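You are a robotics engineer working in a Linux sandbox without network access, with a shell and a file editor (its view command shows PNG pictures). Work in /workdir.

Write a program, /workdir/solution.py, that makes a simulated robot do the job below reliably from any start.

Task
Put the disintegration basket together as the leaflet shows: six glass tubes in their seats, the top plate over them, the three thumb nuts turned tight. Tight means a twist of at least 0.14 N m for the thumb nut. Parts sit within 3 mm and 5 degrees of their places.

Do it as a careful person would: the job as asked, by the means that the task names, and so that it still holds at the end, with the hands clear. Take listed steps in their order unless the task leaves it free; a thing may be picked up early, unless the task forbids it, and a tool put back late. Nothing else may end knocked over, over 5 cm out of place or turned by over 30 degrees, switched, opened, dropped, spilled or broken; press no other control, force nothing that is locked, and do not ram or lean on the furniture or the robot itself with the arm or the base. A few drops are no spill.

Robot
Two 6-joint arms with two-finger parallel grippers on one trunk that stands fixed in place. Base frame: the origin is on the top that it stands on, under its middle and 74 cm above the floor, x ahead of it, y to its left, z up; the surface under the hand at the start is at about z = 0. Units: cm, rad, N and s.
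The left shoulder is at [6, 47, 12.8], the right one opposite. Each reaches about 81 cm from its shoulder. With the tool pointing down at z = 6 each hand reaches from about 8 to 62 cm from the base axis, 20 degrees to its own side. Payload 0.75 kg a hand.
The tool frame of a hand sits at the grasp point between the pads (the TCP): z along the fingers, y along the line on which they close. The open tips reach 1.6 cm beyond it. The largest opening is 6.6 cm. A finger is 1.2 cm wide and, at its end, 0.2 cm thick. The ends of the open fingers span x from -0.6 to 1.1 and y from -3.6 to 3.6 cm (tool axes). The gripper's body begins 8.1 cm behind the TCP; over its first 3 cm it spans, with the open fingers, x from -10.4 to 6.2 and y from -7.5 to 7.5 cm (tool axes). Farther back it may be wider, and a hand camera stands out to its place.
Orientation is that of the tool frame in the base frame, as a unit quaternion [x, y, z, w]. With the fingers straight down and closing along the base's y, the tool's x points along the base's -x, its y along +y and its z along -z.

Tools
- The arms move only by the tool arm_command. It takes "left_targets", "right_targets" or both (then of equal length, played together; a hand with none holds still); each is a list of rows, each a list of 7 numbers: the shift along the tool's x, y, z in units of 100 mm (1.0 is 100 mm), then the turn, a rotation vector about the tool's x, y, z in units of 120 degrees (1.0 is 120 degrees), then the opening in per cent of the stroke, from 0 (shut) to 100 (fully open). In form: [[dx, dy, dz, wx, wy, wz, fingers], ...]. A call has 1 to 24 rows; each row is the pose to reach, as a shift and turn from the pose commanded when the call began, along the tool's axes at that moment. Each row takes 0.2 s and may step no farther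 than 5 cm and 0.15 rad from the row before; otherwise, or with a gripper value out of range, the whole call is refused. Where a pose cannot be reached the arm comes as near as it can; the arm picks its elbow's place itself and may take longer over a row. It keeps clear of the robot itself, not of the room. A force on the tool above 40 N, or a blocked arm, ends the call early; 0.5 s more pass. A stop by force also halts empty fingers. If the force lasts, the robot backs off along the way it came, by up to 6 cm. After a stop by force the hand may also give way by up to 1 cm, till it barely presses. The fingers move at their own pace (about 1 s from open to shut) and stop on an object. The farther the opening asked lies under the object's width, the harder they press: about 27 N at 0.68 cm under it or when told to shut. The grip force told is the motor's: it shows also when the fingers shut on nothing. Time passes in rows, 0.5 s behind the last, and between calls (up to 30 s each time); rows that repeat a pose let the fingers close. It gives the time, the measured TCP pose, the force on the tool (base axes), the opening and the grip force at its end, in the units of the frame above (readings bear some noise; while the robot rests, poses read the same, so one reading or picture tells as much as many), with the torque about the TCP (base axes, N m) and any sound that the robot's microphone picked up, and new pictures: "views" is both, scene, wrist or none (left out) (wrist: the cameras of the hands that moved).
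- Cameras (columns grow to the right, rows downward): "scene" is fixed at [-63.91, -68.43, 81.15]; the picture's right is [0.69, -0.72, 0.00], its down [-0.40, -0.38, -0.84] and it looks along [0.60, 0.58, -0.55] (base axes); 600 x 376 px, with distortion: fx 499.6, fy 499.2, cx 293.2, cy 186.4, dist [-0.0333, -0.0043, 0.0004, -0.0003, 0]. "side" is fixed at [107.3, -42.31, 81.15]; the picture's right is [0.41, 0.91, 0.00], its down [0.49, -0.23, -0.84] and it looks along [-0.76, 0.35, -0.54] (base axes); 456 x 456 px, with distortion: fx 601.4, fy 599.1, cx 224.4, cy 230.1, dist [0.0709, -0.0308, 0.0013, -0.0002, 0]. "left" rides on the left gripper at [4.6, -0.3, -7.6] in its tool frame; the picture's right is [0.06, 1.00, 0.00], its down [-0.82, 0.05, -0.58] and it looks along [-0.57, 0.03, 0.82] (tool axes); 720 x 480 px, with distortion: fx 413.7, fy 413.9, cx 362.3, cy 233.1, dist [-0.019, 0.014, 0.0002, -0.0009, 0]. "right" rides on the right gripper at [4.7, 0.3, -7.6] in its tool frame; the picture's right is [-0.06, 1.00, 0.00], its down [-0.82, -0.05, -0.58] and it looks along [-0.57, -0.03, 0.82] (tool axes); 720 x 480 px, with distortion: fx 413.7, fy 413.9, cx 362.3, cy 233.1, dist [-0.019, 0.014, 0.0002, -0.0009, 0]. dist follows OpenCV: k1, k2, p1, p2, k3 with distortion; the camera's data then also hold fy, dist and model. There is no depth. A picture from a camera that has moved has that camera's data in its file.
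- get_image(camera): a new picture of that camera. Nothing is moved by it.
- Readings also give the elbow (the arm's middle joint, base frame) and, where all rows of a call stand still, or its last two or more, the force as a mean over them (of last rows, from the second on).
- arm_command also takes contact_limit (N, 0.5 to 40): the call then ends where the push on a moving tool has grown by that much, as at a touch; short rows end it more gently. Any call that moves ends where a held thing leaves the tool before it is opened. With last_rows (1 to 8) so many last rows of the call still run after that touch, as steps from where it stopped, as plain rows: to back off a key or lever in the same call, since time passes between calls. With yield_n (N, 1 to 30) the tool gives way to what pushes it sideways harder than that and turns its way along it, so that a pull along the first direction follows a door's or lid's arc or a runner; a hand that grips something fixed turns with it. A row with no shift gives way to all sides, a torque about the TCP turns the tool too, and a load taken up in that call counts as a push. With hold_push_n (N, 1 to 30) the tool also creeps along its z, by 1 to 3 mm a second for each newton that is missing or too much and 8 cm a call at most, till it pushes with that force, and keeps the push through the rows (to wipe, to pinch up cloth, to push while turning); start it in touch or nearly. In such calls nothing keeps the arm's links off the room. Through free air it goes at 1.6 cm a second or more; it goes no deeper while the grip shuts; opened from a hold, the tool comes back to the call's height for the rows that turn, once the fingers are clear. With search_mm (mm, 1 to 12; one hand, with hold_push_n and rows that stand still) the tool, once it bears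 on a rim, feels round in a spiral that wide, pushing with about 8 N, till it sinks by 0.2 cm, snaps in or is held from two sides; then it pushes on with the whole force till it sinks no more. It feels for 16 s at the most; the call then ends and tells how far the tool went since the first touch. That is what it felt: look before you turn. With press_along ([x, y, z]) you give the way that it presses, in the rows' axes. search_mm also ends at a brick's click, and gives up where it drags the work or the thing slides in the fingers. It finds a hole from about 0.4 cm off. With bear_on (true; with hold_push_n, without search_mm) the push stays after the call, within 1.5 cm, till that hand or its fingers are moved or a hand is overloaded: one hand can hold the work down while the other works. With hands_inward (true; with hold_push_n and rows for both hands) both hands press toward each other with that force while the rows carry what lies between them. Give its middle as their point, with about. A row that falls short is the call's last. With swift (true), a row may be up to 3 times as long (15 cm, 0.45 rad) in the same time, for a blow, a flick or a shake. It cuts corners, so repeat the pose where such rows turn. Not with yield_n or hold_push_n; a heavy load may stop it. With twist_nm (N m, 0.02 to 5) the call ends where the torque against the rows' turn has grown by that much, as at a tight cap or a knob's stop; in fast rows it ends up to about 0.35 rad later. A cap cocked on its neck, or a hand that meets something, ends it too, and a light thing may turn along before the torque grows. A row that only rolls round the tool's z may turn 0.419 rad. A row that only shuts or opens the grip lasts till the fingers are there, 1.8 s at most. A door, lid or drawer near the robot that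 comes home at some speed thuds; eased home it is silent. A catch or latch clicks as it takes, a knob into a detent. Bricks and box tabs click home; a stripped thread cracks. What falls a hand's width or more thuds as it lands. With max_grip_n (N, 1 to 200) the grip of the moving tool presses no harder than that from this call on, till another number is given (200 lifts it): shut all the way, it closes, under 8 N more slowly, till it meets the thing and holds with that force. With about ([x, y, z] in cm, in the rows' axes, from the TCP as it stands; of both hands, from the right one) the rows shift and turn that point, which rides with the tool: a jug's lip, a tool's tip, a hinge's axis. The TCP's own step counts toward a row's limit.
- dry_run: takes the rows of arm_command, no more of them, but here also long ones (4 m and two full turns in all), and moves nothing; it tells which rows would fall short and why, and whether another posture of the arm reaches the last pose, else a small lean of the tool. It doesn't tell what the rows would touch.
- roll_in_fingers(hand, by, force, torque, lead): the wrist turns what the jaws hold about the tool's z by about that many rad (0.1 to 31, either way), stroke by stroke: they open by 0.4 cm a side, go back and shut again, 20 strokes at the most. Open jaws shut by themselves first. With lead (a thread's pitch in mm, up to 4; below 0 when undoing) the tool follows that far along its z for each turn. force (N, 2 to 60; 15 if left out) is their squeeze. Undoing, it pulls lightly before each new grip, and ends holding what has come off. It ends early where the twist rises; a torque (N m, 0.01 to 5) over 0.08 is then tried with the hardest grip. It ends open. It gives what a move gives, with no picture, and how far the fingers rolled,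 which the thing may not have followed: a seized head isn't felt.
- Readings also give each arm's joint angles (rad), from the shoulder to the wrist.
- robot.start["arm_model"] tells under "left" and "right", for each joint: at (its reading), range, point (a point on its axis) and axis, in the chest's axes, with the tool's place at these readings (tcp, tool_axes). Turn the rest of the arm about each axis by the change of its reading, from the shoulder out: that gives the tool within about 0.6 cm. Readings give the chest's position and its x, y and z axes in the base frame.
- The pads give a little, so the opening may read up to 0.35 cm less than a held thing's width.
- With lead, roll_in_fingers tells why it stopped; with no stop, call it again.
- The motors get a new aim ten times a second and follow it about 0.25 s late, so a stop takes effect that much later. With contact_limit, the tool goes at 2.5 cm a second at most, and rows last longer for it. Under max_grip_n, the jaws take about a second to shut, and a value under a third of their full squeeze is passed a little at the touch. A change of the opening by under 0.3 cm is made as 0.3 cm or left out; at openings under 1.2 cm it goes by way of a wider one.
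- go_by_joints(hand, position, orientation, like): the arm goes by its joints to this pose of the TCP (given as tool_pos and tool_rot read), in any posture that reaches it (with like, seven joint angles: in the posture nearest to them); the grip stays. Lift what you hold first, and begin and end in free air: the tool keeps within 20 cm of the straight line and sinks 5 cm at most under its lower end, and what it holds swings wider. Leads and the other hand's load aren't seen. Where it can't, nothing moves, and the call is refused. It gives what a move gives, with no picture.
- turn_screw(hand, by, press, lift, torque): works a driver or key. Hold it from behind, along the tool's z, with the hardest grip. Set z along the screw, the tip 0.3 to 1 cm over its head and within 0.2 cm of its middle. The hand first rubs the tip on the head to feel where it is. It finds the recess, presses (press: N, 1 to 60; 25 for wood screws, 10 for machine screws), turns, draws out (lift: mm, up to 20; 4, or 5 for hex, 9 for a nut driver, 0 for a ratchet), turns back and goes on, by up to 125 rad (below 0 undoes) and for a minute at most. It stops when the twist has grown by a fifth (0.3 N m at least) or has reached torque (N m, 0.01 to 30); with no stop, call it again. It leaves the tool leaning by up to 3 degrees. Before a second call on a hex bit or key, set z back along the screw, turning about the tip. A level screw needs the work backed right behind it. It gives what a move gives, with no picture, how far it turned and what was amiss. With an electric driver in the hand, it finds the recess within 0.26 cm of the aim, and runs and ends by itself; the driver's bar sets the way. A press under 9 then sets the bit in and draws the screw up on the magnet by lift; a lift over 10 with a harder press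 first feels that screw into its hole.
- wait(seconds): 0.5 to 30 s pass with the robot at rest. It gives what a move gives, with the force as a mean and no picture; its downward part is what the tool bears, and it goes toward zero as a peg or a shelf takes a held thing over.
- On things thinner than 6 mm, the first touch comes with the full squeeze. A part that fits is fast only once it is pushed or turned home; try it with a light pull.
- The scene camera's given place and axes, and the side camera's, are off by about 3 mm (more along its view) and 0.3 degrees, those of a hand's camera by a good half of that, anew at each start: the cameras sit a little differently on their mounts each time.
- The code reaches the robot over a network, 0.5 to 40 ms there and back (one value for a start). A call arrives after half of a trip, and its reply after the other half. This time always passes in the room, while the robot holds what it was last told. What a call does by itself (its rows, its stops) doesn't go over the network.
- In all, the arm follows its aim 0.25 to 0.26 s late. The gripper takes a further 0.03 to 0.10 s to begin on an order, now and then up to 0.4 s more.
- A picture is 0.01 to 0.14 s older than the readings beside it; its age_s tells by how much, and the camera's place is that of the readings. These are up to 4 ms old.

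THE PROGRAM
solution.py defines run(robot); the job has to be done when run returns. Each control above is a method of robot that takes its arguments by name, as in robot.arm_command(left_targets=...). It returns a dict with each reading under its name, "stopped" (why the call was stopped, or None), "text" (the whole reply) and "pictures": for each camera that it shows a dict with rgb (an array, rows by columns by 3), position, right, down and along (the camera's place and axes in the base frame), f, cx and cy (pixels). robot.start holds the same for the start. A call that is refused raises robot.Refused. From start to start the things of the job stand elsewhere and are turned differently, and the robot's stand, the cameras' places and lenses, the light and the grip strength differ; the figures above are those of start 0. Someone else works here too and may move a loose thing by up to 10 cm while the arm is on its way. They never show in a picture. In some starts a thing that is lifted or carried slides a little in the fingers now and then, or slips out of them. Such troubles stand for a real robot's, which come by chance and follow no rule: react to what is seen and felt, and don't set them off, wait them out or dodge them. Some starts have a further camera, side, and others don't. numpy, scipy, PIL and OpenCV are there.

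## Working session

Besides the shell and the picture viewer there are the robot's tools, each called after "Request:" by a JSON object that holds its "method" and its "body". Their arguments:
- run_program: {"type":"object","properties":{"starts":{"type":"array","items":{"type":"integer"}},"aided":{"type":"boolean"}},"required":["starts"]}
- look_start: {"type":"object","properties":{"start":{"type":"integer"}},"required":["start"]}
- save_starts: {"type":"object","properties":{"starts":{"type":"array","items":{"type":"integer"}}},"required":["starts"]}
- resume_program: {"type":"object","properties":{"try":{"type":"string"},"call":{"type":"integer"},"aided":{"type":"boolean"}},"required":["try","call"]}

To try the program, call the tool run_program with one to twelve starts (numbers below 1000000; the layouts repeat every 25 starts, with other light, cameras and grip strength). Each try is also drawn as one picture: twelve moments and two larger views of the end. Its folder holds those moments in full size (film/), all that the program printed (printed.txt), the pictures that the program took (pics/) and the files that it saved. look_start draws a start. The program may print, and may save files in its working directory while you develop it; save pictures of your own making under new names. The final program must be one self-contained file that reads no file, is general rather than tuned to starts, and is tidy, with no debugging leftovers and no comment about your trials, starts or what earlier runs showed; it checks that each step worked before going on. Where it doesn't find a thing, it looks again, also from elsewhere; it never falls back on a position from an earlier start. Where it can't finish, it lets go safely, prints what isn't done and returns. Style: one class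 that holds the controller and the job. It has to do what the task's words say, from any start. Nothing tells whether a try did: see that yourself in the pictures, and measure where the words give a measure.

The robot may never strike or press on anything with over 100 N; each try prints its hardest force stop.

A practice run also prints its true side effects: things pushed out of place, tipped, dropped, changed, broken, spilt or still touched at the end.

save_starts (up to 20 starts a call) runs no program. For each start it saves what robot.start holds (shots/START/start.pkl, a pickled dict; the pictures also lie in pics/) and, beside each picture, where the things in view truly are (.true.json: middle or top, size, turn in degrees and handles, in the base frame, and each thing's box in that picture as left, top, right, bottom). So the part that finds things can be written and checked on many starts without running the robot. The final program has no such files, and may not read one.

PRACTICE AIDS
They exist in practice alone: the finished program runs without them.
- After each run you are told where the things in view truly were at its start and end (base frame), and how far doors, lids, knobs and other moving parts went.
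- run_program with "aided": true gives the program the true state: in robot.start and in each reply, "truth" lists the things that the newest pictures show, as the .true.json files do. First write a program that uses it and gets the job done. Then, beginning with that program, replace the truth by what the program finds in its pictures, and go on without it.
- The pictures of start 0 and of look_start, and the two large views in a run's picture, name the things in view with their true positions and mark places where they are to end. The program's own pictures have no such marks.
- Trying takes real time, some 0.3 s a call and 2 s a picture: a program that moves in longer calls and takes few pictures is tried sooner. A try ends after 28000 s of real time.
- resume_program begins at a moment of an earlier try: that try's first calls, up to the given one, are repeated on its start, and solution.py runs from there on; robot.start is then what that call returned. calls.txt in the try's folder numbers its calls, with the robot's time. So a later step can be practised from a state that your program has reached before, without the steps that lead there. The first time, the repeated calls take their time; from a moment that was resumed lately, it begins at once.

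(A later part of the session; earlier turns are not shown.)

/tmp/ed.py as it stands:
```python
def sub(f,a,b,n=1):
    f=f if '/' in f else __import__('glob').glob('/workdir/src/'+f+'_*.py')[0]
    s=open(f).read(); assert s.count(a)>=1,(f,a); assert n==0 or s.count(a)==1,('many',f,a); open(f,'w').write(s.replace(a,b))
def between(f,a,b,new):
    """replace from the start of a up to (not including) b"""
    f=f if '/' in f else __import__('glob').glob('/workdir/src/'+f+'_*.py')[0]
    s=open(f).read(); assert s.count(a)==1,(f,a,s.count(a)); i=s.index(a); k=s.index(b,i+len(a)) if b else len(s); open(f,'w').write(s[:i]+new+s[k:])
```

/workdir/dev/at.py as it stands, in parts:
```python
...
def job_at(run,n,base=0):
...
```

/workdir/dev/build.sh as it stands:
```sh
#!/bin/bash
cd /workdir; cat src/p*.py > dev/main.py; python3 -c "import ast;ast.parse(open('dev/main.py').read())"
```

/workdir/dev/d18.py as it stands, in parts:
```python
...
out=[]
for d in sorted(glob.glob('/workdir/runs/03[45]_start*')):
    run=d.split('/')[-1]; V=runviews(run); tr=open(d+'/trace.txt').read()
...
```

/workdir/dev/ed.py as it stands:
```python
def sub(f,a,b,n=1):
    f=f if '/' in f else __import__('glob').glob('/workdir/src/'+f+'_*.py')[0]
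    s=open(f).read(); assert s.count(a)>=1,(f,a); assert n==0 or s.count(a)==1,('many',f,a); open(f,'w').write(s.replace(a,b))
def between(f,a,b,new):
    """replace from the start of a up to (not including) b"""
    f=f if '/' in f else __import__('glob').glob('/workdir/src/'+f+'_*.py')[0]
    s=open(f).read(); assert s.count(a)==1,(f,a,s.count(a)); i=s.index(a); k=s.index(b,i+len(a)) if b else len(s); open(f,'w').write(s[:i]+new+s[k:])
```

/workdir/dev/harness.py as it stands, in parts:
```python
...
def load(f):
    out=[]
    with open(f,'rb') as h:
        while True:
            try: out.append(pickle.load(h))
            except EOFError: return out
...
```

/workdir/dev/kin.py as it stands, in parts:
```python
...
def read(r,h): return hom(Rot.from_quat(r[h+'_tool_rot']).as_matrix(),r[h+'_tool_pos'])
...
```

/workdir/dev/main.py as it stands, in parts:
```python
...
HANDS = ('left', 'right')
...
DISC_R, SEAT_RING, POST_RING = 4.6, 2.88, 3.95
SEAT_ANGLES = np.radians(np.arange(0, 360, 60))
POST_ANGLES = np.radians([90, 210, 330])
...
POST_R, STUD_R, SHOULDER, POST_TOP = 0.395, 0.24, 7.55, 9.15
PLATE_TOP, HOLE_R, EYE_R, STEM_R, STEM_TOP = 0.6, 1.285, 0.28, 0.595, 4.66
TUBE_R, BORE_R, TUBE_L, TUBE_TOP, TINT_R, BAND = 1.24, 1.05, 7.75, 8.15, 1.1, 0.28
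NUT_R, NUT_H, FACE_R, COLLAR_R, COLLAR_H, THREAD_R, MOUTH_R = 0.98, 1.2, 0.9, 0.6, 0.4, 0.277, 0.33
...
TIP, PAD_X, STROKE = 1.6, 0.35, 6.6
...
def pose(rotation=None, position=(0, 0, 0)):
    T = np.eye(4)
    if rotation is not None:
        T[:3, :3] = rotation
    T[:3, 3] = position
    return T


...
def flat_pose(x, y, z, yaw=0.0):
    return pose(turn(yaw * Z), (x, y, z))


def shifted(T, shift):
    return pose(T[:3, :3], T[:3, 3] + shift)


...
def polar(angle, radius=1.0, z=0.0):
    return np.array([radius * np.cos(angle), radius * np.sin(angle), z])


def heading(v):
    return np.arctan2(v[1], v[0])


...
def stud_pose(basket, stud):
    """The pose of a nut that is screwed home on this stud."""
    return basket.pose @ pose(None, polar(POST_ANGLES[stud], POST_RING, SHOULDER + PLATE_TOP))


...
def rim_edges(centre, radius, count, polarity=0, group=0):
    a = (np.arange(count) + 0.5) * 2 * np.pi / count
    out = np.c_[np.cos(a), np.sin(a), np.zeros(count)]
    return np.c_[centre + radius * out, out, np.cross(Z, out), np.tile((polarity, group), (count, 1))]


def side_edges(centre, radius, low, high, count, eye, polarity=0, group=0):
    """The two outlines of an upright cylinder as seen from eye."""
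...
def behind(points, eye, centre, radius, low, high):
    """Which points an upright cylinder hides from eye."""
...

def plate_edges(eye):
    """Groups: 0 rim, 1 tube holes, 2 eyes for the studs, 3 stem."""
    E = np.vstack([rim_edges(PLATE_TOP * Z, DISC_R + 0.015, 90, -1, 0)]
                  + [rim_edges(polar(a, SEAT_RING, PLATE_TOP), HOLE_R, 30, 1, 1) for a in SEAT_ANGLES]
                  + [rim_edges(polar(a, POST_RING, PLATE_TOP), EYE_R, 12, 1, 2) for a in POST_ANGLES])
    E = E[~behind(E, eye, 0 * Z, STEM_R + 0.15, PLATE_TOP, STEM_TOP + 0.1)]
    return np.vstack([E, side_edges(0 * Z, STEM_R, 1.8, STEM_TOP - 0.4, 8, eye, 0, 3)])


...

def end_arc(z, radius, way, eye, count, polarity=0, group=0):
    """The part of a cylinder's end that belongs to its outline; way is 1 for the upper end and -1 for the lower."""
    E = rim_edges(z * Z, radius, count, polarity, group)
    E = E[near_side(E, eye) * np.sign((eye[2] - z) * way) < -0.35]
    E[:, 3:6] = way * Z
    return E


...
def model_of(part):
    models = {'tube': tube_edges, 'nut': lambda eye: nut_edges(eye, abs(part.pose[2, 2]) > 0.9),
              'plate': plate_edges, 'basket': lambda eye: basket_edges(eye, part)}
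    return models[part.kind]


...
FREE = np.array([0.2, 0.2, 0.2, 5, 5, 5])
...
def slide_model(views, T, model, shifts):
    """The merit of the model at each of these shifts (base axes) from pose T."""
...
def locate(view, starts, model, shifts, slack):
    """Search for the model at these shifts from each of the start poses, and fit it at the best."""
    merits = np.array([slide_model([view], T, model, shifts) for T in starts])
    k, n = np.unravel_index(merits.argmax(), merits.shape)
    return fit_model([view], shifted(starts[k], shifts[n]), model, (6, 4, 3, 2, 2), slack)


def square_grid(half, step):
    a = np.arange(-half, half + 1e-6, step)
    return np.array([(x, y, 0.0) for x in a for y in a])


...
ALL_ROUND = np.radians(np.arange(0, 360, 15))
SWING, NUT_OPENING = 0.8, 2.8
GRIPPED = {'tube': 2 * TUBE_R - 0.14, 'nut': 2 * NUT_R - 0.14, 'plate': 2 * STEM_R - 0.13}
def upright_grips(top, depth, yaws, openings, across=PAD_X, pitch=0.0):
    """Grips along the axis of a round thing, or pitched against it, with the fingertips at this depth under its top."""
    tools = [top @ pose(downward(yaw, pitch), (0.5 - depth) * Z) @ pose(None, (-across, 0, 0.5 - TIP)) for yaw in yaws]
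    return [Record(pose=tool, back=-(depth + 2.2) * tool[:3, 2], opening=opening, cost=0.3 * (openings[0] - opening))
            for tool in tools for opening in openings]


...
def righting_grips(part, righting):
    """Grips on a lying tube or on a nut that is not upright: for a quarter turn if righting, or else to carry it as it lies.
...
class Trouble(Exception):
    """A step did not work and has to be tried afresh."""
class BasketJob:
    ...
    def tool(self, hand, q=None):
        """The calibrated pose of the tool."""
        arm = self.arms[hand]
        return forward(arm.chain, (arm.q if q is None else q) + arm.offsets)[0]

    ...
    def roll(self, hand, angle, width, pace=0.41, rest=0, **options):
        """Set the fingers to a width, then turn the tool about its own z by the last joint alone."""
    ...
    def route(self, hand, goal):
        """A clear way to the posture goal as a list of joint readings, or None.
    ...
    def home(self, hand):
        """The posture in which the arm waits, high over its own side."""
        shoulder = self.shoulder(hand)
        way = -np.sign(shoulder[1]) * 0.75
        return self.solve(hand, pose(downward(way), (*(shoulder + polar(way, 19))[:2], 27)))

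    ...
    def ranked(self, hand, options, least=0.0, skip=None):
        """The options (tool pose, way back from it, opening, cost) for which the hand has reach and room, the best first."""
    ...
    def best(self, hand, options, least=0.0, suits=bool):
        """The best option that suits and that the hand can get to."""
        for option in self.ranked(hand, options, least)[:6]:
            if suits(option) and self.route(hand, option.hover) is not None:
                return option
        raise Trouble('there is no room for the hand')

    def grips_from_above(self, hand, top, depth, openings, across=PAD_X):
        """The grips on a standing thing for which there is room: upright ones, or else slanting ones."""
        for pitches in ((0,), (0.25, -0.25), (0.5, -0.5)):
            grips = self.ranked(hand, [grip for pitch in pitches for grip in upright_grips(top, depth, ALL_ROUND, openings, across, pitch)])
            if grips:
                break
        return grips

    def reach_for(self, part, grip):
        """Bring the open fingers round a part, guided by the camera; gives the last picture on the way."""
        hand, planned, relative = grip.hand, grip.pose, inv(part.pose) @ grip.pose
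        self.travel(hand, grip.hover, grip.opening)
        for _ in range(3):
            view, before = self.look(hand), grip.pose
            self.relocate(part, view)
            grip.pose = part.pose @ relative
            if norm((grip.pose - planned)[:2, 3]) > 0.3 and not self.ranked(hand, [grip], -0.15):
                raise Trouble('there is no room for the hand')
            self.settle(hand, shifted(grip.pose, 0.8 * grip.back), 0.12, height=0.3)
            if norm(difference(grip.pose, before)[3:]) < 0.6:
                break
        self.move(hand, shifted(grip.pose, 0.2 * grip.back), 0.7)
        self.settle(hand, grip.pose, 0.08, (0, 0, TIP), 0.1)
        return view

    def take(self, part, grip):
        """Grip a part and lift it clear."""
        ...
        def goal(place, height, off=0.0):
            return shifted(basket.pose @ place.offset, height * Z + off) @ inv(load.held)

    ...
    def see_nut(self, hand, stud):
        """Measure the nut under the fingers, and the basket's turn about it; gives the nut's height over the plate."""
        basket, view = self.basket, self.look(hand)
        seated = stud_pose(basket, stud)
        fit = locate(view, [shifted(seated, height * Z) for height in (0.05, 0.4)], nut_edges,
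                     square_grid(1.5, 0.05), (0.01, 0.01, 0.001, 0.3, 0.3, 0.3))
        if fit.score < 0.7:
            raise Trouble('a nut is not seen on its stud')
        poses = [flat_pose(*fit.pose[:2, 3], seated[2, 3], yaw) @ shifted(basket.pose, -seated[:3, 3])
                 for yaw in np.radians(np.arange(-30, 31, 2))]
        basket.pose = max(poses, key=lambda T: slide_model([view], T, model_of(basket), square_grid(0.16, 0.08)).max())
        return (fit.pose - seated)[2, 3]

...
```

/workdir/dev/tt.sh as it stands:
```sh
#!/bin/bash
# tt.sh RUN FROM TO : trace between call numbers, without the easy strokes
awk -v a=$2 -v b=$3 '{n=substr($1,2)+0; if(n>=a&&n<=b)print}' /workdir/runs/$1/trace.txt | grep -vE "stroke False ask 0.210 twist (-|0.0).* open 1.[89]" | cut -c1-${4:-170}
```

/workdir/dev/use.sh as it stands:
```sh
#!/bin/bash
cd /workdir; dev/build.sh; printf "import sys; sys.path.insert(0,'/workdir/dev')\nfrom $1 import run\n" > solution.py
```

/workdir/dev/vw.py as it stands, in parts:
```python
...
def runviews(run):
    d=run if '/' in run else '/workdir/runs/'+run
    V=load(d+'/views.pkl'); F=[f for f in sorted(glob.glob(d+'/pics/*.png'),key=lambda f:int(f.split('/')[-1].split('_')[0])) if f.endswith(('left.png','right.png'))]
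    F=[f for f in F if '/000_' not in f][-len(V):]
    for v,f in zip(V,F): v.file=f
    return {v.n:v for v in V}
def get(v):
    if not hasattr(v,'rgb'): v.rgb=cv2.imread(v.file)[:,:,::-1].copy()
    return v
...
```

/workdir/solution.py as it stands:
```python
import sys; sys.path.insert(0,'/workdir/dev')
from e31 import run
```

```bash
cd /workdir/dev && cat > d44.py <<'E'
"""collect see_nut views -> /tmp/nutviews.pkl (no rgb)"""
import re,glob
from at import *
from vw import runviews
out=[]
for f in sorted(glob.glob('/workdir/runs/04[01]_start*/trace.txt')):
    run=f.split('/')[-2]; V=runviews(run)
    for l in open(f):
        m=re.match(r'\[(\d+) \d+s\]\s+nut height (-?[\d.]+) yaw (-?\d+) .*\], (-?[\d.]+)\)\]\)',l)
        if m and int(m[1]) in V:
            v=V[int(m[1])]; v.run=run; v.true_yaw=np.radians(int(m[3])-((int(m[3])-float(m[4])+60)%120-60))
            v.stud=min(range(3),key=lambda k:norm((stud_pose(v.basket,k)-v.tool)[:2,3])); v.truth=None
            from vw import get
            g=get(Record(**vars(v))); seated=stud_pose(v.basket,v.stud)
            # undo earlier yaw mistakes
            fit=locate(g,[shifted(seated,h*Z) for h in (.05,.4)],nut_edges,square_grid(1.5,.05),(0.01,0.01,0.001,0.3,0.3,0.3))
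            v.nut=fit.pose; v.nutscore=fit.score; v.old=np.radians(int(m[3]))
            out.append(v)
pickle.dump(out,open('/workdir/dev/nutviews.pkl','wb')); print(len(out))
E
time python d44.py
cat > d45.py <<'E'
from at import *
from vw import get
import sys,time
D=pickle.load(open('/workdir/dev/nutviews.pkl','rb'))
def top_edges(eye,basket,pol,stem=True,nuts=True,rim=True):
    seats=[polar(a,SEAT_RING,TUBE_TOP) for a in SEAT_ANGLES]
    E=np.vstack([rim_edges(s,r,30,way*pol,1) for s in seats for r,way in ((TUBE_R,-1),(BORE_R,1))]+[rim_edges(TUBE_TOP*Z,DISC_R,60,0,0)]*rim)
    E=E[~behind(E,eye,0*Z,STEM_R+.15,TUBE_TOP,SHOULDER+STEM_TOP+.1)]
    for k in basket.nuts: E=E[~behind(E,eye,polar(POST_ANGLES[k],POST_RING),NUT_R+.1,TUBE_TOP-.1,POST_TOP+.7)]
    if stem: E=np.vstack([E,side_edges(0*Z,STEM_R,SHOULDER+1.4,SHOULDER+STEM_TOP-.3,12,eye,0,3)])
    return E
models={'old':lambda b:model_of(b),'g2':lambda b:(lambda e:top_edges(e,b,2)),'g2bare':lambda b:(lambda e:top_edges(e,b,2,False,rim=False)),'g3':lambda b:(lambda e:top_edges(e,b,3)),'g0':lambda b:(lambda e:top_edges(e,b,0))}
R={k:[] for k in models}; yaws=np.radians(np.arange(-30,31,2))
sel=[v for i,v in enumerate(D) if i%5==0 or abs(v.old-v.true_yaw)>np.radians(3.5)]
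for v in sel:
    g=get(Record(**vars(v))); b=v.basket; b.pose=flat_pose(*b.pose[:3,3],v.true_yaw); seated=stud_pose(b,v.stud)
    poses=[flat_pose(*v.nut[:2,3],seated[2,3],y)@shifted(b.pose,-seated[:3,3]) for y in yaws]
    for k,m in models.items():
        M=np.array([slide_model([g],T,m(b),square_grid(.16,.08)).max() for T in poses])
        R[k].append((np.degrees(yaws[M.argmax()]),M[np.abs(yaws)<.06].max()-M[np.abs(yaws)>.12].max(),M.max()))
for k,r in R.items():
    r=np.array(r); print(k,len(r),'>3:',(np.abs(r[:,0])>3).sum(),'>6:',(np.abs(r[:,0])>6).sum(),'std %.1f'%r[:,0].std(),'margin',np.percentile(r[:,1],[0,2,10,50]),'peak',np.percentile(r[:,2],[0,10,50]))
    print('   ',[(v.run[4:],v.n,round(x)) for v,x in zip(sel,r[:,0]) if abs(x)>3])
E
time python d45.py
```

```text
563
old 131 >3: 20 >6: 8 std 3.9 margin [-0.17 -0.03  0.02  0.16] peak [0.19 0.24 0.35]
    [('start13', 662, 6), ('start13', 691, 6), ('start5', 520, -24), ('start8', 1067, 4), ('start8', 1077, 4), ('start8', 1086, 4), ('start8', 1103, 6), ('start8', 1121, 4), ('start8', 1127, 4), ('start1', 1132, 4), ('start1', 1188, 4), ('start14', 665, -4), ('start14', 704, -4), ('start14', 712, -4), ('start14', 721, -4), ('start15', 943, 16), ('start15', 1043, 16), ('start15', 1133, 16), ('start15', 1224, 14), ('start6', 724, 4)]
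g2 131 >3: 1 >6: 1 std 2.4 margin [-0.23  0.3   0.36  0.45] peak [0.25 0.61 0.69]
    [('start5', 520, -26)]
g2bare 131 >3: 1 >6: 1 std 2.4 margin [-0.25  0.28  0.36  0.48] peak [0.28 0.67 0.73]
    [('start5', 520, -26)]
g3 131 >3: 83 >6: 64 std 5.9 margin [-0.13 -0.11 -0.07 -0.  ] peak [0.1  0.17 0.21]
    [('start0', 543, -4), ('start10', 498, -4), ('start10', 541, -4), ('start10', 806, -6), ('start10', 850, -6), ('start10', 891, -6), ('start13', 540, -4), ('start13', 691, -4), ('start13', 877, -6), ('start13', 926, -10), ('start5', 520, -4), ('start5', 934, -6), ('start5', 982, -8), ('start8', 531, 8), ('start8', 574, 8), ('start8', 806, 6), ('start8', 848, -6), ('start8', 1036, -6), ('start8', 1067, -6), ('start8', 1077, -8), ('start8', 1086, -6), ('start8', 1094, -8), ('start8', 1103, -4), ('start8', 1113, -6), ('start8', 1121, -6), ('start8', 1127, -4), ('start1', 496, -10), ('start1', 536, -4), ('start1', 577, 8), ('start1', 672, -4), ('start1', 786, -12), ('start1', 834, 10), ('start1', 1132, -4), ('start1', 1214, -12), ('start10', 433, 10), ('start14', 463, -4), ('start14', 500, 10), ('start14', 541, 10), ('start14', 651, -14), ('start14', 665, -8), ('start14', 693, -4), ('start14', 704, -8), ('start14', 712, -8), ('start14', 721, -8), ('start14', 737, -6), ('start14', 905, -8), ('start14', 949, -8), ('start14', 992, -10), ('start15', 523, -4), ('start15', 574, -8), ('start15', 616, -14), ('start15', 722, -8), ('start15', 727, -10), ('start15', 769, -10), ('start15', 820, -10), ('start15', 1043, -4), ('start15', 1133, -6), ('start17', 534, 10), ('start17', 576, 6), ('start17', 727, -4), ('start17', 868, 12), ('start17', 916, -8), ('start17', 956, 4), ('start22', 702, 8), ('start22', 752, 6), ('start22', 791, 8), ('start22', 1002, 8), ('start22', 1124, -6), ('start22',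 1169, -8), ('start4', 484, -12), ('start4', 517, 10), ('start4', 566, -8), ('start4', 927, 8), ('start4', 961, 8), ('start4', 1004, 8), ('start4', 1130, -10), ('start4', 1173, -10), ('start6', 454, -8), ('start6', 500, 12), ('start6', 696, -4), ('start6', 700, -8), ('start6', 742, -4), ('start6', 786, -8)]
g0 131 >3: 2 >6: 1 std 2.5 margin [-0.13  0.16  0.2   0.27] peak [0.23 0.57 0.62]
    [('start13', 877, 4), ('start5', 520, -26)]
real	0m43.982s
user	0m38.916s
sys	0m5.435s

real	0m48.946s
user	0m48.156s
sys	0m0.812s
```

```bash
cd /workdir/dev && cat > ed1.py <<'E'
from ed import *
sub('p3','''def end_arc(z,''','''def green_rings(eye, basket):
    """The mouths of the tubes as they show through the top plate from close by."""
    E = np.vstack([rim_edges(polar(a, SEAT_RING, TUBE_TOP), radius, 30, polarity)
                   for a in SEAT_ANGLES for radius, polarity in ((TUBE_R, -2), (BORE_R, 2))])
    E = E[~behind(E, eye, 0 * Z, STEM_R + 0.15, TUBE_TOP, SHOULDER + STEM_TOP + 0.1)]
    for stud in basket.nuts:
        E = E[~behind(E, eye, polar(POST_ANGLES[stud], POST_RING), NUT_R + 0.1, TUBE_TOP - 0.1, POST_TOP + 0.7)]
    return E


def end_arc(z,''')
sub('p8','''        basket.pose = max(poses, key=lambda T: slide_model([view], T, model_of(basket), square_grid(0.16, 0.08)).max())
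''','''        basket.pose = max(poses, key=lambda T: slide_model([view], T, lambda eye: green_rings(eye, basket), square_grid(0.16, 0.08)).max())
''')
E
python ed1.py; ./build.sh; ./tt.sh 041_start1 480 700 190 | grep -v "grip right 2.80"
```

```text
[482 621s]   nut height 0.58 yaw 130 (([22.8, -0.3, 9.3], 14.0, 0), [([19.1, 1.2, 4.6], 129.0)])
[484 622s]   nut height 0.58 yaw 130 (([22.8, -0.3, 9.3], 14.0, 0), [([19.1, 1.2, 4.6], 129.0)])
[496 638s]   nut height 0.57 yaw 128 (([22.8, -0.3, 9.3], 14.0, 0), [([19.1, 1.2, 4.6], 129.0)])
[498 640s]   grip left 0.73 -> 0.81 [17.43  5.55  9.85]
[499 640s]   nut height 0.58 yaw 120 (([22.8, -1.0, 9.3], 21.0, 0), [([19.3, 0.9, 4.6], 121.0)])
[509 656s]   nut height 0.54 yaw 120 (([22.8, -1.2, 9.2], 101.0, 0), [([19.3, 0.8, 4.6], 121.0)])
[518 671s]   nut height 0.47 yaw 122 (([22.8, -1.1, 9.2], -170.0, 0), [([19.4, 0.8, 4.6], 122.0)])
[527 686s]   nut height 0.41 yaw 122 (([22.9, -1.0, 9.1], -78.0, 0), [([19.4, 0.8, 4.6], 122.0)])
[536 701s]   nut height 0.35 yaw 122 (([22.9, -1.1, 9.1], 10.0, 0), [([19.4, 0.8, 4.6], 122.0)])
[545 715s]   nut height 0.27 yaw 122 (([22.8, -1.1, 9.0], 101.0, 0), [([19.3, 0.7, 4.6], 122.0)])
[554 729s]   nut height 0.24 yaw 122 (([22.9, -0.9, 8.9], -168.0, 0), [([19.3, 0.8, 4.6], 124.0)])
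[563 744s]   nut height 0.17 yaw 122 (([22.9, -0.9, 8.9], -78.0, 0), [([19.3, 0.8, 4.6], 124.0)])
[571 758s]   nut height 0.11 yaw 122 (([22.8, -0.9, 8.8], 12.0, 0), [([19.3, 0.8, 4.6], 123.0)])
[576 769s]   stroke hard ask 0.200 angle 0.9 twist 0.210 open 1.83 
[577 769s]   nut height 0.09 yaw 120 (([22.7, -0.9, 8.8], -67.0, 0), [([19.2, 1.0, 4.6], 121.0)])
[582 776s]   stroke hard ask 0.200 angle 0.9 twist 0.210 open 1.83 
[583 776s]   nut height 0.09 yaw 118 (([22.6, -1.0, 8.8], -103.0, 0), [([19.2, 1.0, 4.6], 120.0)])
[588 781s]   stroke stopped ask 0.200 angle 0.9 twist -0.110 open 1.89 stopped in row 5 (right hand): the torque grew by the amount asked; th
[589 781s]   nut height 0.09 yaw 124 (([22.5, -1.0, 8.8], -98.0, 0), [([19.0, 0.7, 4.6], 124.0)])
[602 798s]   stroke hard ask 0.185 angle 0.9 twist 0.020 open 0.0 stopped in row 5 (right hand): the held thing left the tool; the comma
[603 798s] TROUBLE a nut is not seen on its stud ['tighten:2063', 'screw:2105', 'see_nut:2015']
[603 798s]  recover
[605 801s]   grip left 1.61 -> 1.61 [17.87  5.52 10.08]
[608 805s]   grip right 3.59 -> 3.6 [22.25 -1.13 10.2 ]
[612 817s] survey
[660 878s]   see basket [17.13  2.01 -0.03] d [0.02 0.03 0.02 0.01] 0.92/279 err [-0.67  0.11 -0.05] t0
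[661 882s]   found 8 [('b', 17.1, 2.0, 4.5, 1.0), ('n', 17.9, -26.8, 1.4, 0.4699999988079071), ('n', 13.8, -31.6, 0.6, 0.36000001430511475)]
[661 882s] STEP 15 [0, 1, 2, 3, 4, 5] True {1} set() cpu 54
[661 882s]  tighten
[663 886s]   nut height 0.12 yaw 110 (([20.8, -0.6, 8.8], -113.0, 0), [([17.8, 1.9, 4.6], 110.0)])
[665 887s]   nut height 0.12 yaw 110 (([20.8, -0.6, 8.8], -113.0, 0), [([17.8, 1.9, 4.6], 110.0)])
[672 899s]   nut height 0.11 yaw 112 (([20.8, -0.6, 8.8], -113.0, 0), [([17.8, 1.9, 4.6], 110.0)])
[674 901s]   grip left 0.73 -> 0.81 [17.42  6.16  9.99]
[675 901s]   nut height 0.10 yaw 110 (([20.8, -0.6, 8.8], -113.0, 0), [([17.8, 1.9, 4.6], 110.0)])
[684 914s]   stroke hard ask 0.200 angle 0.9 twist -0.030 open 0.0 stopped in row 4 (right hand): the held thing left the tool; the comma
[685 914s]   nut height 0.09 yaw 104 (([19.4, 0.1, 8.8], -120.0, 0), [([16.7, 3.0, 4.6], 103.0)])
[694 925s]   stroke hard ask 0.200 angle 0.9 twist -0.030 open 0.0 stopped in row 6 (right hand): the held thing left the tool; the comma
[695 925s]   nut height 0.07 yaw 94 (([18.5, 1.0, 8.8], -130.0, 0), [([16.3, 4.3, 4.6], 93.0)])
[695 925s] TROUBLE a nut does not come tight ['tighten:2063', 'screw:2108']
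[695 925s]  recover
[697 928s]   grip left 1.61 -> 1.61 [18.14  6.43  9.88]
[700 932s]   grip right 3.59 -> 3.6 [19.36 -0.07 10.27]
```

```bash
cd /workdir/dev && ./tt.sh 041_start4 1000 1042 190 | grep -v "grip right 2.80"; ./tt.sh 041_start4 318 345 190;  ./tt.sh 041_start4 795 812 190
```

```text
[1004 1390s]   nut height 0.09 yaw 60 (([23.9, 4.6, 8.9], 125.0, 0), [([20.5, 2.7, 4.6], -61.0)])
[1013 1403s]   nut height 0.08 yaw 60 (([24.0, 4.7, 8.8], -29.0, 0), [([20.6, 2.7, 4.6], -61.0)])
[1021 1416s]   nut height 0.04 yaw 56 (([24.0, 4.6, 8.8], -157.0, 0), [([20.4, 2.9, 4.6], -64.0)])
[1026 1422s]   grip left 2.80 -> 2.82 [22.69  3.91 10.54]
[1026 1422s]   stroke stopped ask 0.200 angle 0.9 twist -0.090 open 1.8 stopped in row 5 (left hand): the torque grew by the amount asked; the
[1027 1422s]   nut height 0.10 yaw 56 (([23.6, 4.3, 8.8], -172.0, 0), [([20.1, 2.6, 4.6], -64.0)])
[1038 1436s]   stroke hard ask 0.200 angle 0.9 twist 0.110 open 0.0 
[1039 1436s] TROUBLE a nut is not seen on its stud ['tighten:2063', 'screw:2105', 'see_nut:2015']
[1039 1436s]  recover
[1041 1438s]   grip left 3.62 -> 3.51 [24.22  5.27  9.83]
[318 393s]   grip left 3.04 -> 3.03 [18.89  3.95  8.26]
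[320 395s]   see basket [20.89  2.16 -0.12] d [ 0.06 -0.03 -0.03 -0.08] 0.90/213 err [-0.4  -0.13 -0.14] t0
[320 395s] STEP 9 [0, 1, 2, 3, 4, 5] False set() set() cpu 31
[321 399s]  take plate z [ 0.  0. -1.] o 3.2 c -4.3
[323 402s]   see plate [ 15.55 -18.69   0.85] d [-0.01 -0.09 -0.09  0.1 ] 1.00/210 err [-0.56 -0.18 -0.02] t0
[330 409s]   grip right 0.00 -> 1.08 [ 15.44 -18.3    4.84]
[332 411s]   held plate [ 0.36 -0.01  3.99] [ 0.01 -0.   -1.  ] 0.85 err [-0.55 -0.14  0.01] t0
[332 411s]  mate
[334 415s] TROUBLE the plate is not seen in the fingers ['put_plate_on:1933', 'mate:1793', 'measure:1770', 'see_load:1623']
[334 415s]  recover
[335 416s]  set_down
[338 426s]   held plate [ 0.36 -0.01  3.98] [ 0. -0. -1.] 0.93 err [-0.5 -0.1 -0. ] t0
[340 429s]   press lag [-0.02  0.04  0.15] F [ 0.2 -1.1  5.9]
[342 432s]   grip right 2.08 -> 2.07 [ -1.79 -16.94   3.98]
[344 438s] survey
[796 1084s]   see nut [  1.02 -34.14   0.04] d [-0.    0.01 -0.02 -0.01] 0.90/52 err [-0.59 -0.14  0.04] t0
[802 1090s]   grip right 0.00 -> 1.89 [  0.76 -33.71   1.8 ]
[804 1092s]   held nut [ 0.12 -0.02  1.92] [ 0.25  0.   -0.97] 0.97 err [-0.57 -0.1  -0.1 ] t1
[804 1092s]  mate
[804 1092s] TROUBLE there is no room for the hand ['next_nut:1961', 'put_nut_on:1970', 'mate:1789', 'best:1648']
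[804 1092s]  recover
[805 1093s]  set_down
[807 1097s]   held nut [ 0.12 -0.02  1.92] [ 0.25  0.   -0.97] 1.00 err [-0.48 -0.08 -0.08] t1
[809 1100s]   press lag [-0.05 -0.02  0.12] F [ 0.7  3.4 14. ]
[811 1102s]   grip right 2.89 -> 2.88 [  3.73 -19.04   1.77]
```

```bash
cd /workdir/dev && ./tt.sh 041_start15 350 416 220 | head -20; ./tt.sh 041_start17 205 275 220 | head -20; ./tt.sh 041_start22 462 600 220 | head -30; python vw.py 041_start4 332 334
```

```text
[350 447s]   held tube [-0.62 -0.11  0.22] [0.91 0.03 0.42] 0.84 err [-0.16  0.12 -0.05] t90
[350 447s]  set_down
[353 456s]   held tube [-0.57  0.06  0.01] [0.73 0.01 0.68] 0.78 err [-0.2   1.37  0.35] t2
[355 459s]   press lag [ 0.01 -0.11  0.28] F [ 1.7 -2.2  9.8]
[357 461s]   grip left 3.32 -> 3.33 [33.55 27.54  7.53]
[358 463s] STEP 10 [1, 2, 3, 4, 5] False set() set() cpu 35
[358 463s]  take tube z [ 0.  0. -1.] o 3.9 c -1.8
[360 466s]   relocate FAILED tube [33.51 27.89  0.  ]
[360 466s] TROUBLE the tube is not where it was ['next_tube:1919', 'insert_tube:1876', 'take:1678', 'reach_for:1664', 'relocate:1600']
[360 466s]  recover
[361 470s] survey
[409 531s]   see basket [17.79  1.96 -0.01] d [-0.05 -0.   -0.   -0.02] 0.91/356 err [ 0.18  0.04 -0.03] t0
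[410 534s]   found 8 [('b', 17.8, 1.9, 4.6, 1.0), ('p', 18.4, -12.2, 3.1, 1.0), ('t', 33.4, 25.6, 3.9, 1.0), ('n', 26.0, -18.6, 1.4, 0.4099999964237213), ('n', 26.5, -31.0, 0.6, 0.3700000047683716), ('n', 18.0, -34.6, 0.
[410 534s] STEP 11 [1, 2, 3, 4, 5] False set() set() cpu 45
[410 534s]  take tube z [-0. -0. -1.] o 3.9 c -2.4
[412 542s]   see tube [33.48 25.7   0.06] d [-0.    0.07  0.13  0.06] 0.98/112 err [-0.03  0.2   0.03] t0
[206 243s]   SUNK 0.74/0.78 calls 9 off [-0.05  0.14] F [-1.5  7.2  4.7]
[207 243s]   held tube [ 0.51 -0.07  7.73] [-0.    0.01 -1.  ] 0.87 err [ 1.22 -0.09  0.  ] t1
[207 243s]   see basket [16.14  1.56  0.03] d [-0.22  0.02  0.05  0.01] 0.87/82 err [ 1.22 -0.05  0.  ] t0
[209 245s]   grip left 3.09 -> 3.07 [13.27  0.53  8.21]
[211 247s]   see basket [16.11  1.52  0.04] d [-0.11 -0.03 -0.04  0.01] 0.93/181 err [ 1.19 -0.09  0.01] t0
[211 247s] STEP 5 [0, 2, 3, 4] False set() set() cpu 20
[211 247s]  stand_tube tube
[215 255s]   see tube [ 5.5  20.74  1.11] d [-0.01  0.04  0.08 -0.1 ] 0.87/60 err [ 1.07  0.04 -0.05] t90
[215 255s]  take tube z [ 0.79 -0.05 -0.61] o 3.9 c -2.9
[217 261s]   relocate FAILED tube [ 5.54 20.97  1.53]
[217 261s] TROUBLE the tube is not where it was ['next_tube:1921', 'stand_tube:1901', 'turn_upright:1755', 'take:1678', 'reach_for:1664', 'relocate:1600']
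[217 261s]  recover
[218 265s] survey
[266 326s]   see basket [16.07  1.61  0.01] d [ 0.14  0.06  0.05 -0.01] 0.91/351 err [ 1.17  0.   -0.02] t0
[267 330s]   found 8 [('b', 16.1, 1.6, 4.6, 1.0), ('p', 22.5, -24.8, 3.1, 1.0), ('t', 9.4, 20.5, 1.3, -0.0), ('t', 30.3, 18.1, 2.8, 0.41), ('n', 26.0, -33.9, 1.4, 0.46000000834465027), ('n', 20.9, -36.0, 1.4, 0.419999986
[267 330s] STEP 6 [0, 2, 3, 4] False set() set() cpu 33
[267 330s]  stand_tube tube
[271 339s]   see tube [ 5.5  20.66  1.21] d [ 0.55  0.02  0.01 -0.1 ] 0.92/60 err [ 1.07 -0.02 -0.02] t90
[271 339s]  take tube z [ 0.64 -0.02 -0.77] o 3.9 c -2.8
[273 345s]   see tube [ 5.65 20.71  1.2 ] d [ 0.09  0.12 -0.07 -0.16] 0.90/113 err [ 1.22 -0.01  0.04] t90
[462 598s]   see basket [17.91  1.17  0.01] d [ 0.83 -0.09  0.06  0.07] 0.89/207 err [ 0.21  0.08 -0.01] t0
[462 598s] STEP 10 [0, 1, 2, 3, 4, 5] False set() set() cpu 34
[463 602s]  take plate z [ 0.16 -0.   -0.99] o 3.2 c -4.1
[465 605s]   see plate [ 13.28 -16.37   0.74] d [0.06 0.13 0.15 0.1 ] 0.98/223 err [0.31 0.02 0.05] t9
[473 613s]   grip right 0.00 -> 1.08 [ 12.54 -15.96   4.8 ]
[474 616s] TROUBLE stopped in row 8 (right hand): the held thing left the tool; the commanded pose is now the measured one ['put_plate_on:1932', 'take:1685', 'move:1205', 'follow:1151', 'send:1169', 'command:1184']
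[474 616s]  recover
[476 618s]   grip right 0.80 -> 0.81 [ 12.58 -15.89   8.  ]
[479 623s] survey
[527 685s]   see basket [17.91  1.13 -0.07] d [ 0.16  0.01  0.03 -0.01] 0.97/359 err [ 0.2   0.02 -0.1 ] t0
[528 688s]   found 8 [('b', 17.9, 1.1, 4.5, 1.0), ('p', 12.9, -16.6, 2.9, 0.99), ('n', 24.2, -24.1, 1.4, 0.4699999988079071), ('n', 24.6, -18.6, 1.4, 0.46000000834465027), ('n', 6.9, -30.0, 0.6, 0.4099999964237213)]
[528 688s] STEP 11 [0, 1, 2, 3, 4, 5] False set() set() cpu 40
[528 688s]  take plate z [ 0.14  0.01 -0.99] o 3.2 c -4.2
[530 693s]   relocate FAILED plate [ 13.27 -16.55   0.61]
[530 693s] TROUBLE the plate is not where it was ['put_plate_on:1932', 'take:1678', 'reach_for:1664', 'relocate:1600']
[530 693s]  recover
[531 697s] survey
[579 758s]   see basket [17.92  1.13 -0.09] d [-0.06  0.01  0.03 -0.  ] 0.97/360 err [ 0.21  0.02 -0.11] t0
[580 762s]   found 8 [('b', 17.9, 1.1, 4.5, 1.0), ('p', 7.4, -15.4, 2.4, 1.0), ('n', 24.2, -24.2, 1.4, 0.46000000834465027), ('n', 24.6, -18.6, 1.4, 0.44999998807907104), ('n', 6.8, -30.0, 0.6, 0.3700000047683716)]
[580 762s] STEP 12 [0, 1, 2, 3, 4, 5] False set() set() cpu 47
[580 762s]  take plate z [ 0.  0. -1.] o 3.2 c -4.2
[582 767s]   see plate [  7.19 -15.36   0.03] d [ 0.07 -0.25  0.03 -0.06] 0.99/220 err [ 0.29  0.03 -0.04] t0
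[588 773s]   grip right 0.00 -> 1.08 [  7.18 -15.09   4.04]
[590 775s]   held plate [ 0.23 -0.01  3.96] [ 0.01 -0.   -1.  ] 0.80 err [ 0.26 -0.01  0.03] t0
[590 775s]  mate
[592 779s]   held plate [ 0.22 -0.01  3.96] [ 0. -0. -1.] 0.56 err [ 0.31 -0.03 -0.06] t0
[592 779s]   see basket [18.09  1.1  -0.03] d [ 0.08  0.17 -0.03  0.05] 0.85/81 err [ 0.38 -0.01 -0.06] t0
[596 783s]   held plate [ 0.21 -0.    3.94] [-0.01  0.   -1.  ] 0.65 err [ 0.39  0.03 -0.02] t0
[596 783s]   see basket [18.09  1.1  -0.03] d [-0.03 -0.   -0.    0.  ] 0.76/59 err [ 0.37 -0.01 -0.06] t0
```

View /workdir/v/a.png

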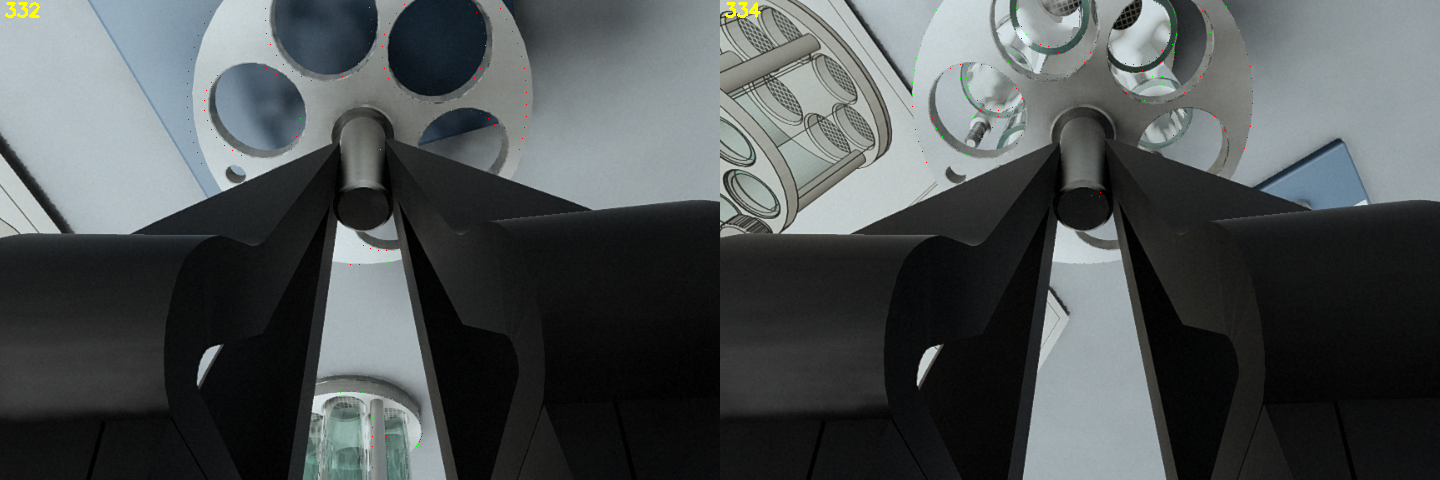

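```bash
cd /workdir/dev && cat > d46.py <<'E'
from at import *
from vw import *
import copy,glob,os
j=job_at('041_start4',320)
rows=[]
for d in sorted(glob.glob('/workdir/runs/04[01]_start*')+glob.glob('/workdir/runs/03[45]_start*')):
    run=os.path.basename(d); V=runviews(run)
    for n,v in sorted(V.items()):
        if v.load is None or v.load.kind!='plate': continue
        v=get(Record(**vars(v))); out=[]
        for pol in (1,0):
            model=lambda eye: plate_edges(eye)*np.r_[np.ones(9),pol,1]
            across=square_grid(0.32, 0.04) @ v.tool[:3, :3].T
            f=locate(v,[v.tool@v.load.held],model,across,FREE); H=inv(v.tool)@f.pose
            out.append((f.score,*H[:3,3],*H[:2,2],heading(H[:3,0])))
        rows.append(out); 
        if out[0][0]<.7 or np.abs(np.subtract(*out)[1:4]).max()>.05: print(run,n,np.array(out[0]),np.array(out[1]))
R=np.array(rows); print(len(R),np.percentile(R[:,:,0],[0,10,50],axis=0),(R[:,0]-R[:,1]).mean(0),(R[:,0]-R[:,1]).std(0))
E
time python d46.py
```

```text
034_start1 391 [ 0.56  0.23  0.02  4.   -0.01 -0.01  3.13] [ 0.78  0.24  0.02  4.01 -0.   -0.01  3.13]
034_start1 396 [ 0.6   0.23  0.01  4.01 -0.   -0.01  3.13] [ 0.79  0.23  0.01  4.02 -0.   -0.01  3.14]
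034_start13 347 [ 0.7   0.41 -0.03  3.98  0.01  0.01 -2.89] [ 0.79  0.4  -0.03  3.98  0.01  0.01 -2.88]
035_start0 652 [ 0.68  0.15 -0.03  3.98  0.    0.01 -2.88] [ 0.76  0.15 -0.03  3.98  0.    0.01 -2.88]
035_start10 337 [ 0.78  0.45  0.02  4.3  -0.    0.   -2.56] [ 0.54  0.49  0.08  4.2  -0.01  0.   -2.57]
040_start5 326 [ 0.62  0.24 -0.01  3.89 -0.   -0.01 -2.37] [ 0.74  0.24 -0.01  3.9  -0.   -0.   -2.37]
040_start5 330 [ 0.68  0.23 -0.01  3.9  -0.   -0.   -2.36] [ 0.76  0.23 -0.    3.9  -0.    0.   -2.37]
041_start1 407 [ 0.6   0.19  0.01  4.15 -0.01 -0.02  3.14] [ 0.77  0.18  0.01  4.16 -0.   -0.01  3.14]
041_start1 410 [ 0.6   0.18  0.01  4.16 -0.01 -0.01  3.14] [ 0.74  0.18  0.01  4.16 -0.01 -0.01  3.14]
041_start15 453 [ 0.62  0.34 -0.03  3.94  0.   -0.02  2.36] [ 0.79  0.35 -0.01  3.96  0.01 -0.    2.36]
041_start15 456 [ 0.65  0.34 -0.02  3.94 -0.   -0.02  2.35] [ 0.86  0.34 -0.02  3.95  0.   -0.01  2.36]
041_start22 592 [ 0.56  0.22 -0.01  3.96  0.   -0.    2.88] [ 0.75  0.23 -0.01  3.96  0.01 -0.    2.88]
041_start22 596 [ 0.65  0.21 -0.    3.94 -0.01  0.    2.88] [ 0.75  0.23 -0.01  3.96  0.01 -0.    2.88]
041_start4 334 [ 0.42  0.36 -0.01  4.    0.01  0.   -2.37] [ 0.81  0.35 -0.01  3.98 -0.    0.   -2.36]
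041_start4 406 [ 0.49  0.57 -0.03  4.12 -0.01 -0.03 -2.88] [ 0.82  0.58 -0.01  4.15 -0.    0.   -2.88]
041_start4 409 [ 0.5   0.57 -0.03  4.13 -0.01 -0.03 -2.88] [ 0.75  0.58 -0.02  4.16 -0.   -0.01 -2.88]
87 [[0.42 0.54]
 [0.62 0.75]
 [0.83 0.85]] [-0.05 -0.   -0.   -0.   -0.   -0.    0.07] [0.08 0.01 0.01 0.01 0.   0.01 0.67]
real	0m8.093s
user	0m7.180s
sys	0m0.548s
```

```bash
cd /workdir/dev && cat > ed1.py <<'E'
from ed import *
sub('p3','''def plate_edges(eye):
    """Groups: 0 rim, 1 tube holes, 2 eyes for the studs, 3 stem."""
    E = np.vstack([rim_edges(PLATE_TOP * Z, DISC_R + 0.015, 90, -1, 0)]
                  + [rim_edges(polar(a, SEAT_RING, PLATE_TOP), HOLE_R, 30, 1, 1) for a in SEAT_ANGLES]
                  + [rim_edges(polar(a, POST_RING, PLATE_TOP), EYE_R, 12, 1, 2) for a in POST_ANGLES])
''','''def plate_edges(eye, bright=1):
    """Groups: 0 rim, 1 tube holes, 2 eyes for the studs, 3 stem. In the hand's shadow the plate need not be bright."""
    E = np.vstack([rim_edges(PLATE_TOP * Z, DISC_R + 0.015, 90, -bright, 0)]
                  + [rim_edges(polar(a, SEAT_RING, PLATE_TOP), HOLE_R, 30, bright, 1) for a in SEAT_ANGLES]
                  + [rim_edges(polar(a, POST_RING, PLATE_TOP), EYE_R, 12, bright, 2) for a in POST_ANGLES])
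''')
sub('p3',''''plate': plate_edges, 'basket\'''',''''plate': lambda eye: plate_edges(eye, int(norm(eye) > 14)), 'basket\'''')
between('p7','    def grips_from_above(','    def reach_for(','''    def allowances(self):
        """The least spare room to ask of a grip, in the order of trial; after setbacks it may fall a little short."""
        return (0, -0.25, -0.55)[:1 + self.setbacks]

    def grip_from_above(self, hand, top, depth, openings, across=PAD_X):
        """The best grip on a standing thing, or None: an upright one where there is room, or else a slanting one."""
        for least, pitches in itertools.product(self.allowances(), ((0,), (0.25, -0.25), (0.5, -0.5))):
            with suppress(Trouble):
                return self.best(hand, [grip for pitch in pitches for grip in upright_grips(top, depth, ALL_ROUND, openings, across, pitch)], least)
        return None

''')
E
grep -n "grips_from_above\|standing_grips" ../src/p*.py; cat ed.py
```

```text
../src/p7_handling.py:25:    def grips_from_above(self, hand, top, depth, openings, across=PAD_X):
../src/p8_job.py:53:    def standing_grips(self, tube):
../src/p8_job.py:54:        return self.grips_from_above(self.nearer_hand(tube.pose[:3, 3]), tube.pose @ pose(None, TUBE_L * Z), 1.5, (3.9, 3.3))
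../src/p8_job.py:60:        standing = [(grip, tube) for tube in tubes if tube.pose[2, 2] >= 0.9 for grip in self.standing_grips(tube)[:1]]
../src/p8_job.py:79:        grips = self.grips_from_above(hand, plate.pose @ pose(None, STEM_TOP * Z), 2.2, [3.2])
../src/p8_job.py:115:        grips = self.grips_from_above(hand, nut.pose @ pose(None, NUT_H * Z), 0.9, (3.4, 2.8), 0.2)
def sub(f,a,b,n=1):
    f=f if '/' in f else __import__('glob').glob('/workdir/src/'+f+'_*.py')[0]
    s=open(f).read(); assert s.count(a)>=1,(f,a); assert n==0 or s.count(a)==1,('many',f,a); open(f,'w').write(s.replace(a,b))
def between(f,a,b,new):
    """replace from the start of a up to (not including) b"""
    f=f if '/' in f else __import__('glob').glob('/workdir/src/'+f+'_*.py')[0]
    s=open(f).read(); assert s.count(a)==1,(f,a,s.count(a)); i=s.index(a); k=s.index(b,i+len(a)) if b else len(s); open(f,'w').write(s[:i]+new+s[k:])
```

```bash
cd /workdir/dev && python - <<'E'
s=open('ed1.py').read()
i=s.index("between('p7'")
s=s[:i]+'''
between('p7','    def best(','    def reach_for(',\'\'\'    def best(self, options, suits=bool):
        """The first of the ranked options that suits and that the hand can get to."""
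        for option in options[:6]:
            if suits(option) and self.route(option.hand, option.hover) is not None:
                return option
        raise Trouble('there is no room for the hand')

    def allowances(self):
        """The least spare room to ask of a grip, in the order of trial; after setbacks it may fall a little short."""
        return (0, -0.25, -0.55)[:1 + self.setbacks]

    def grips_from_above(self, hand, top, depth, openings, across=PAD_X):
        """The ranked grips on a standing thing: upright ones where there is room, or else slanting ones."""
        for least, pitches in itertools.product(self.allowances(), ((0,), (0.25, -0.25), (0.5, -0.5))):
            options = [grip for pitch in pitches for grip in upright_grips(top, depth, ALL_ROUND, openings, across, pitch)]
            if grips := self.ranked(hand, options, least):
                break
        return grips

\'\'\')
sub('p7','option = self.best(hand, options, -0.1, suits)','option = self.best(self.ranked(hand, options, -0.1), suits)')
sub('p7',"""        for righting, least in ((True, 0), (False, 0), (False, -0.25), (False, -0.55)):
            with suppress(Trouble):
                grip = self.best(hand, righting_grips(part, righting), least)
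""","""        for righting, least in [(True, 0)] + [(False, least) for least in self.allowances()]:
            with suppress(Trouble):
                grip = self.best(self.ranked(hand, righting_grips(part, righting), least))
""")
sub('p7',"""        place = self.best(hand, [Record(**vars(place), pose=goal(place, 0), back=(clear + 1.5) * Z, opening=load.width + 0.7)
                                 for place in places], -0.2)
""","""        options = [Record(**vars(place), pose=goal(place, 0), back=(clear + 1.5) * Z, opening=load.width + 0.7) for place in places]
        place = self.best(self.ranked(hand, options, -0.2))
""")
sub('p8','self.take(plate, self.best(hand, grips))','self.take(plate, self.best(grips))')
sub('p8','self.take(nut, self.best(hand, grips))','self.take(nut, self.best(grips))')
sub('p8',"""            if 'torque' not in str(stop) and 'left the tool' not in str(stop):
                raise
            return 'stopped' if 'torque' in str(stop) else 'hard'
        easy = arm.twist < 0.125 and abs(arm.opening - GRIPPED['nut']) < 0.25
        self.roll(hand, -angle, NUT_OPENING)
        return 'easy' if easy else 'hard'
""","""            if 'torque' not in str(stop) and 'left the tool' not in str(stop):
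                raise
            return 'stopped' if 'torque' in str(stop) else 'slipped'
        felt = 'slipped' if abs(arm.opening - GRIPPED['nut']) > 0.25 else 'hard' if arm.twist > 0.125 else 'easy'
        self.roll(hand, -angle, NUT_OPENING)
        return felt
""")
sub('p8',"or else 'hard' or 'easy'.","or else 'slipped', 'hard' or 'easy'.")
sub('p8',"""            height = self.see_nut(hand, stud)
            hard, stops""","""            if stops and felt == 'slipped':
                break
            height = self.see_nut(hand, stud)
            hard, stops""")
sub('p8',"twice if the fork holds.","twice if the fingers keep their hold.")
'''
open('ed1.py','w').write(s)
E
python ed1.py; ./build.sh; grep -n "self.best(" main.py; cat > d42.py <<'E'
from at import *
j=job_at('041_start6',823)
for h in HANDS: j.arms[h].q=j.home(h); j.arms[h].load=None
nut=[p for p in j.parts if p.kind=='nut'][0]
for sb in (0,1,2):
    j.setbacks=sb
    G=j.grips_from_above('right', nut.pose @ pose(None, NUT_H * Z), 0.9, (3.4, 2.8), 0.2)
    try: g=j.best(G); print(sb,len(G),g.pose[:3,2],g.pose[:3,1],g.opening)
    except Trouble as e: print(sb,len(G),e)
E
python d42.py
```

```text
1748:                option = self.best(self.ranked(hand, options, -0.1), suits)
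1765:                grip = self.best(self.ranked(hand, righting_grips(part, righting), least))
1804:        place = self.best(self.ranked(hand, options, -0.2))
1946:        self.take(plate, self.best(grips))
1982:        self.take(nut, self.best(grips))
0 0 there is no room for the hand
1 2 [-0.12 -0.46 -0.88] [-0.97  0.26  0.  ] 3.4
2 2 [-0.12 -0.46 -0.88] [-0.97  0.26  0.  ] 2.8
```

```bash
cd /workdir/dev && ./use.sh e31 && python -c "import e31"
```

```text
(no output)
```

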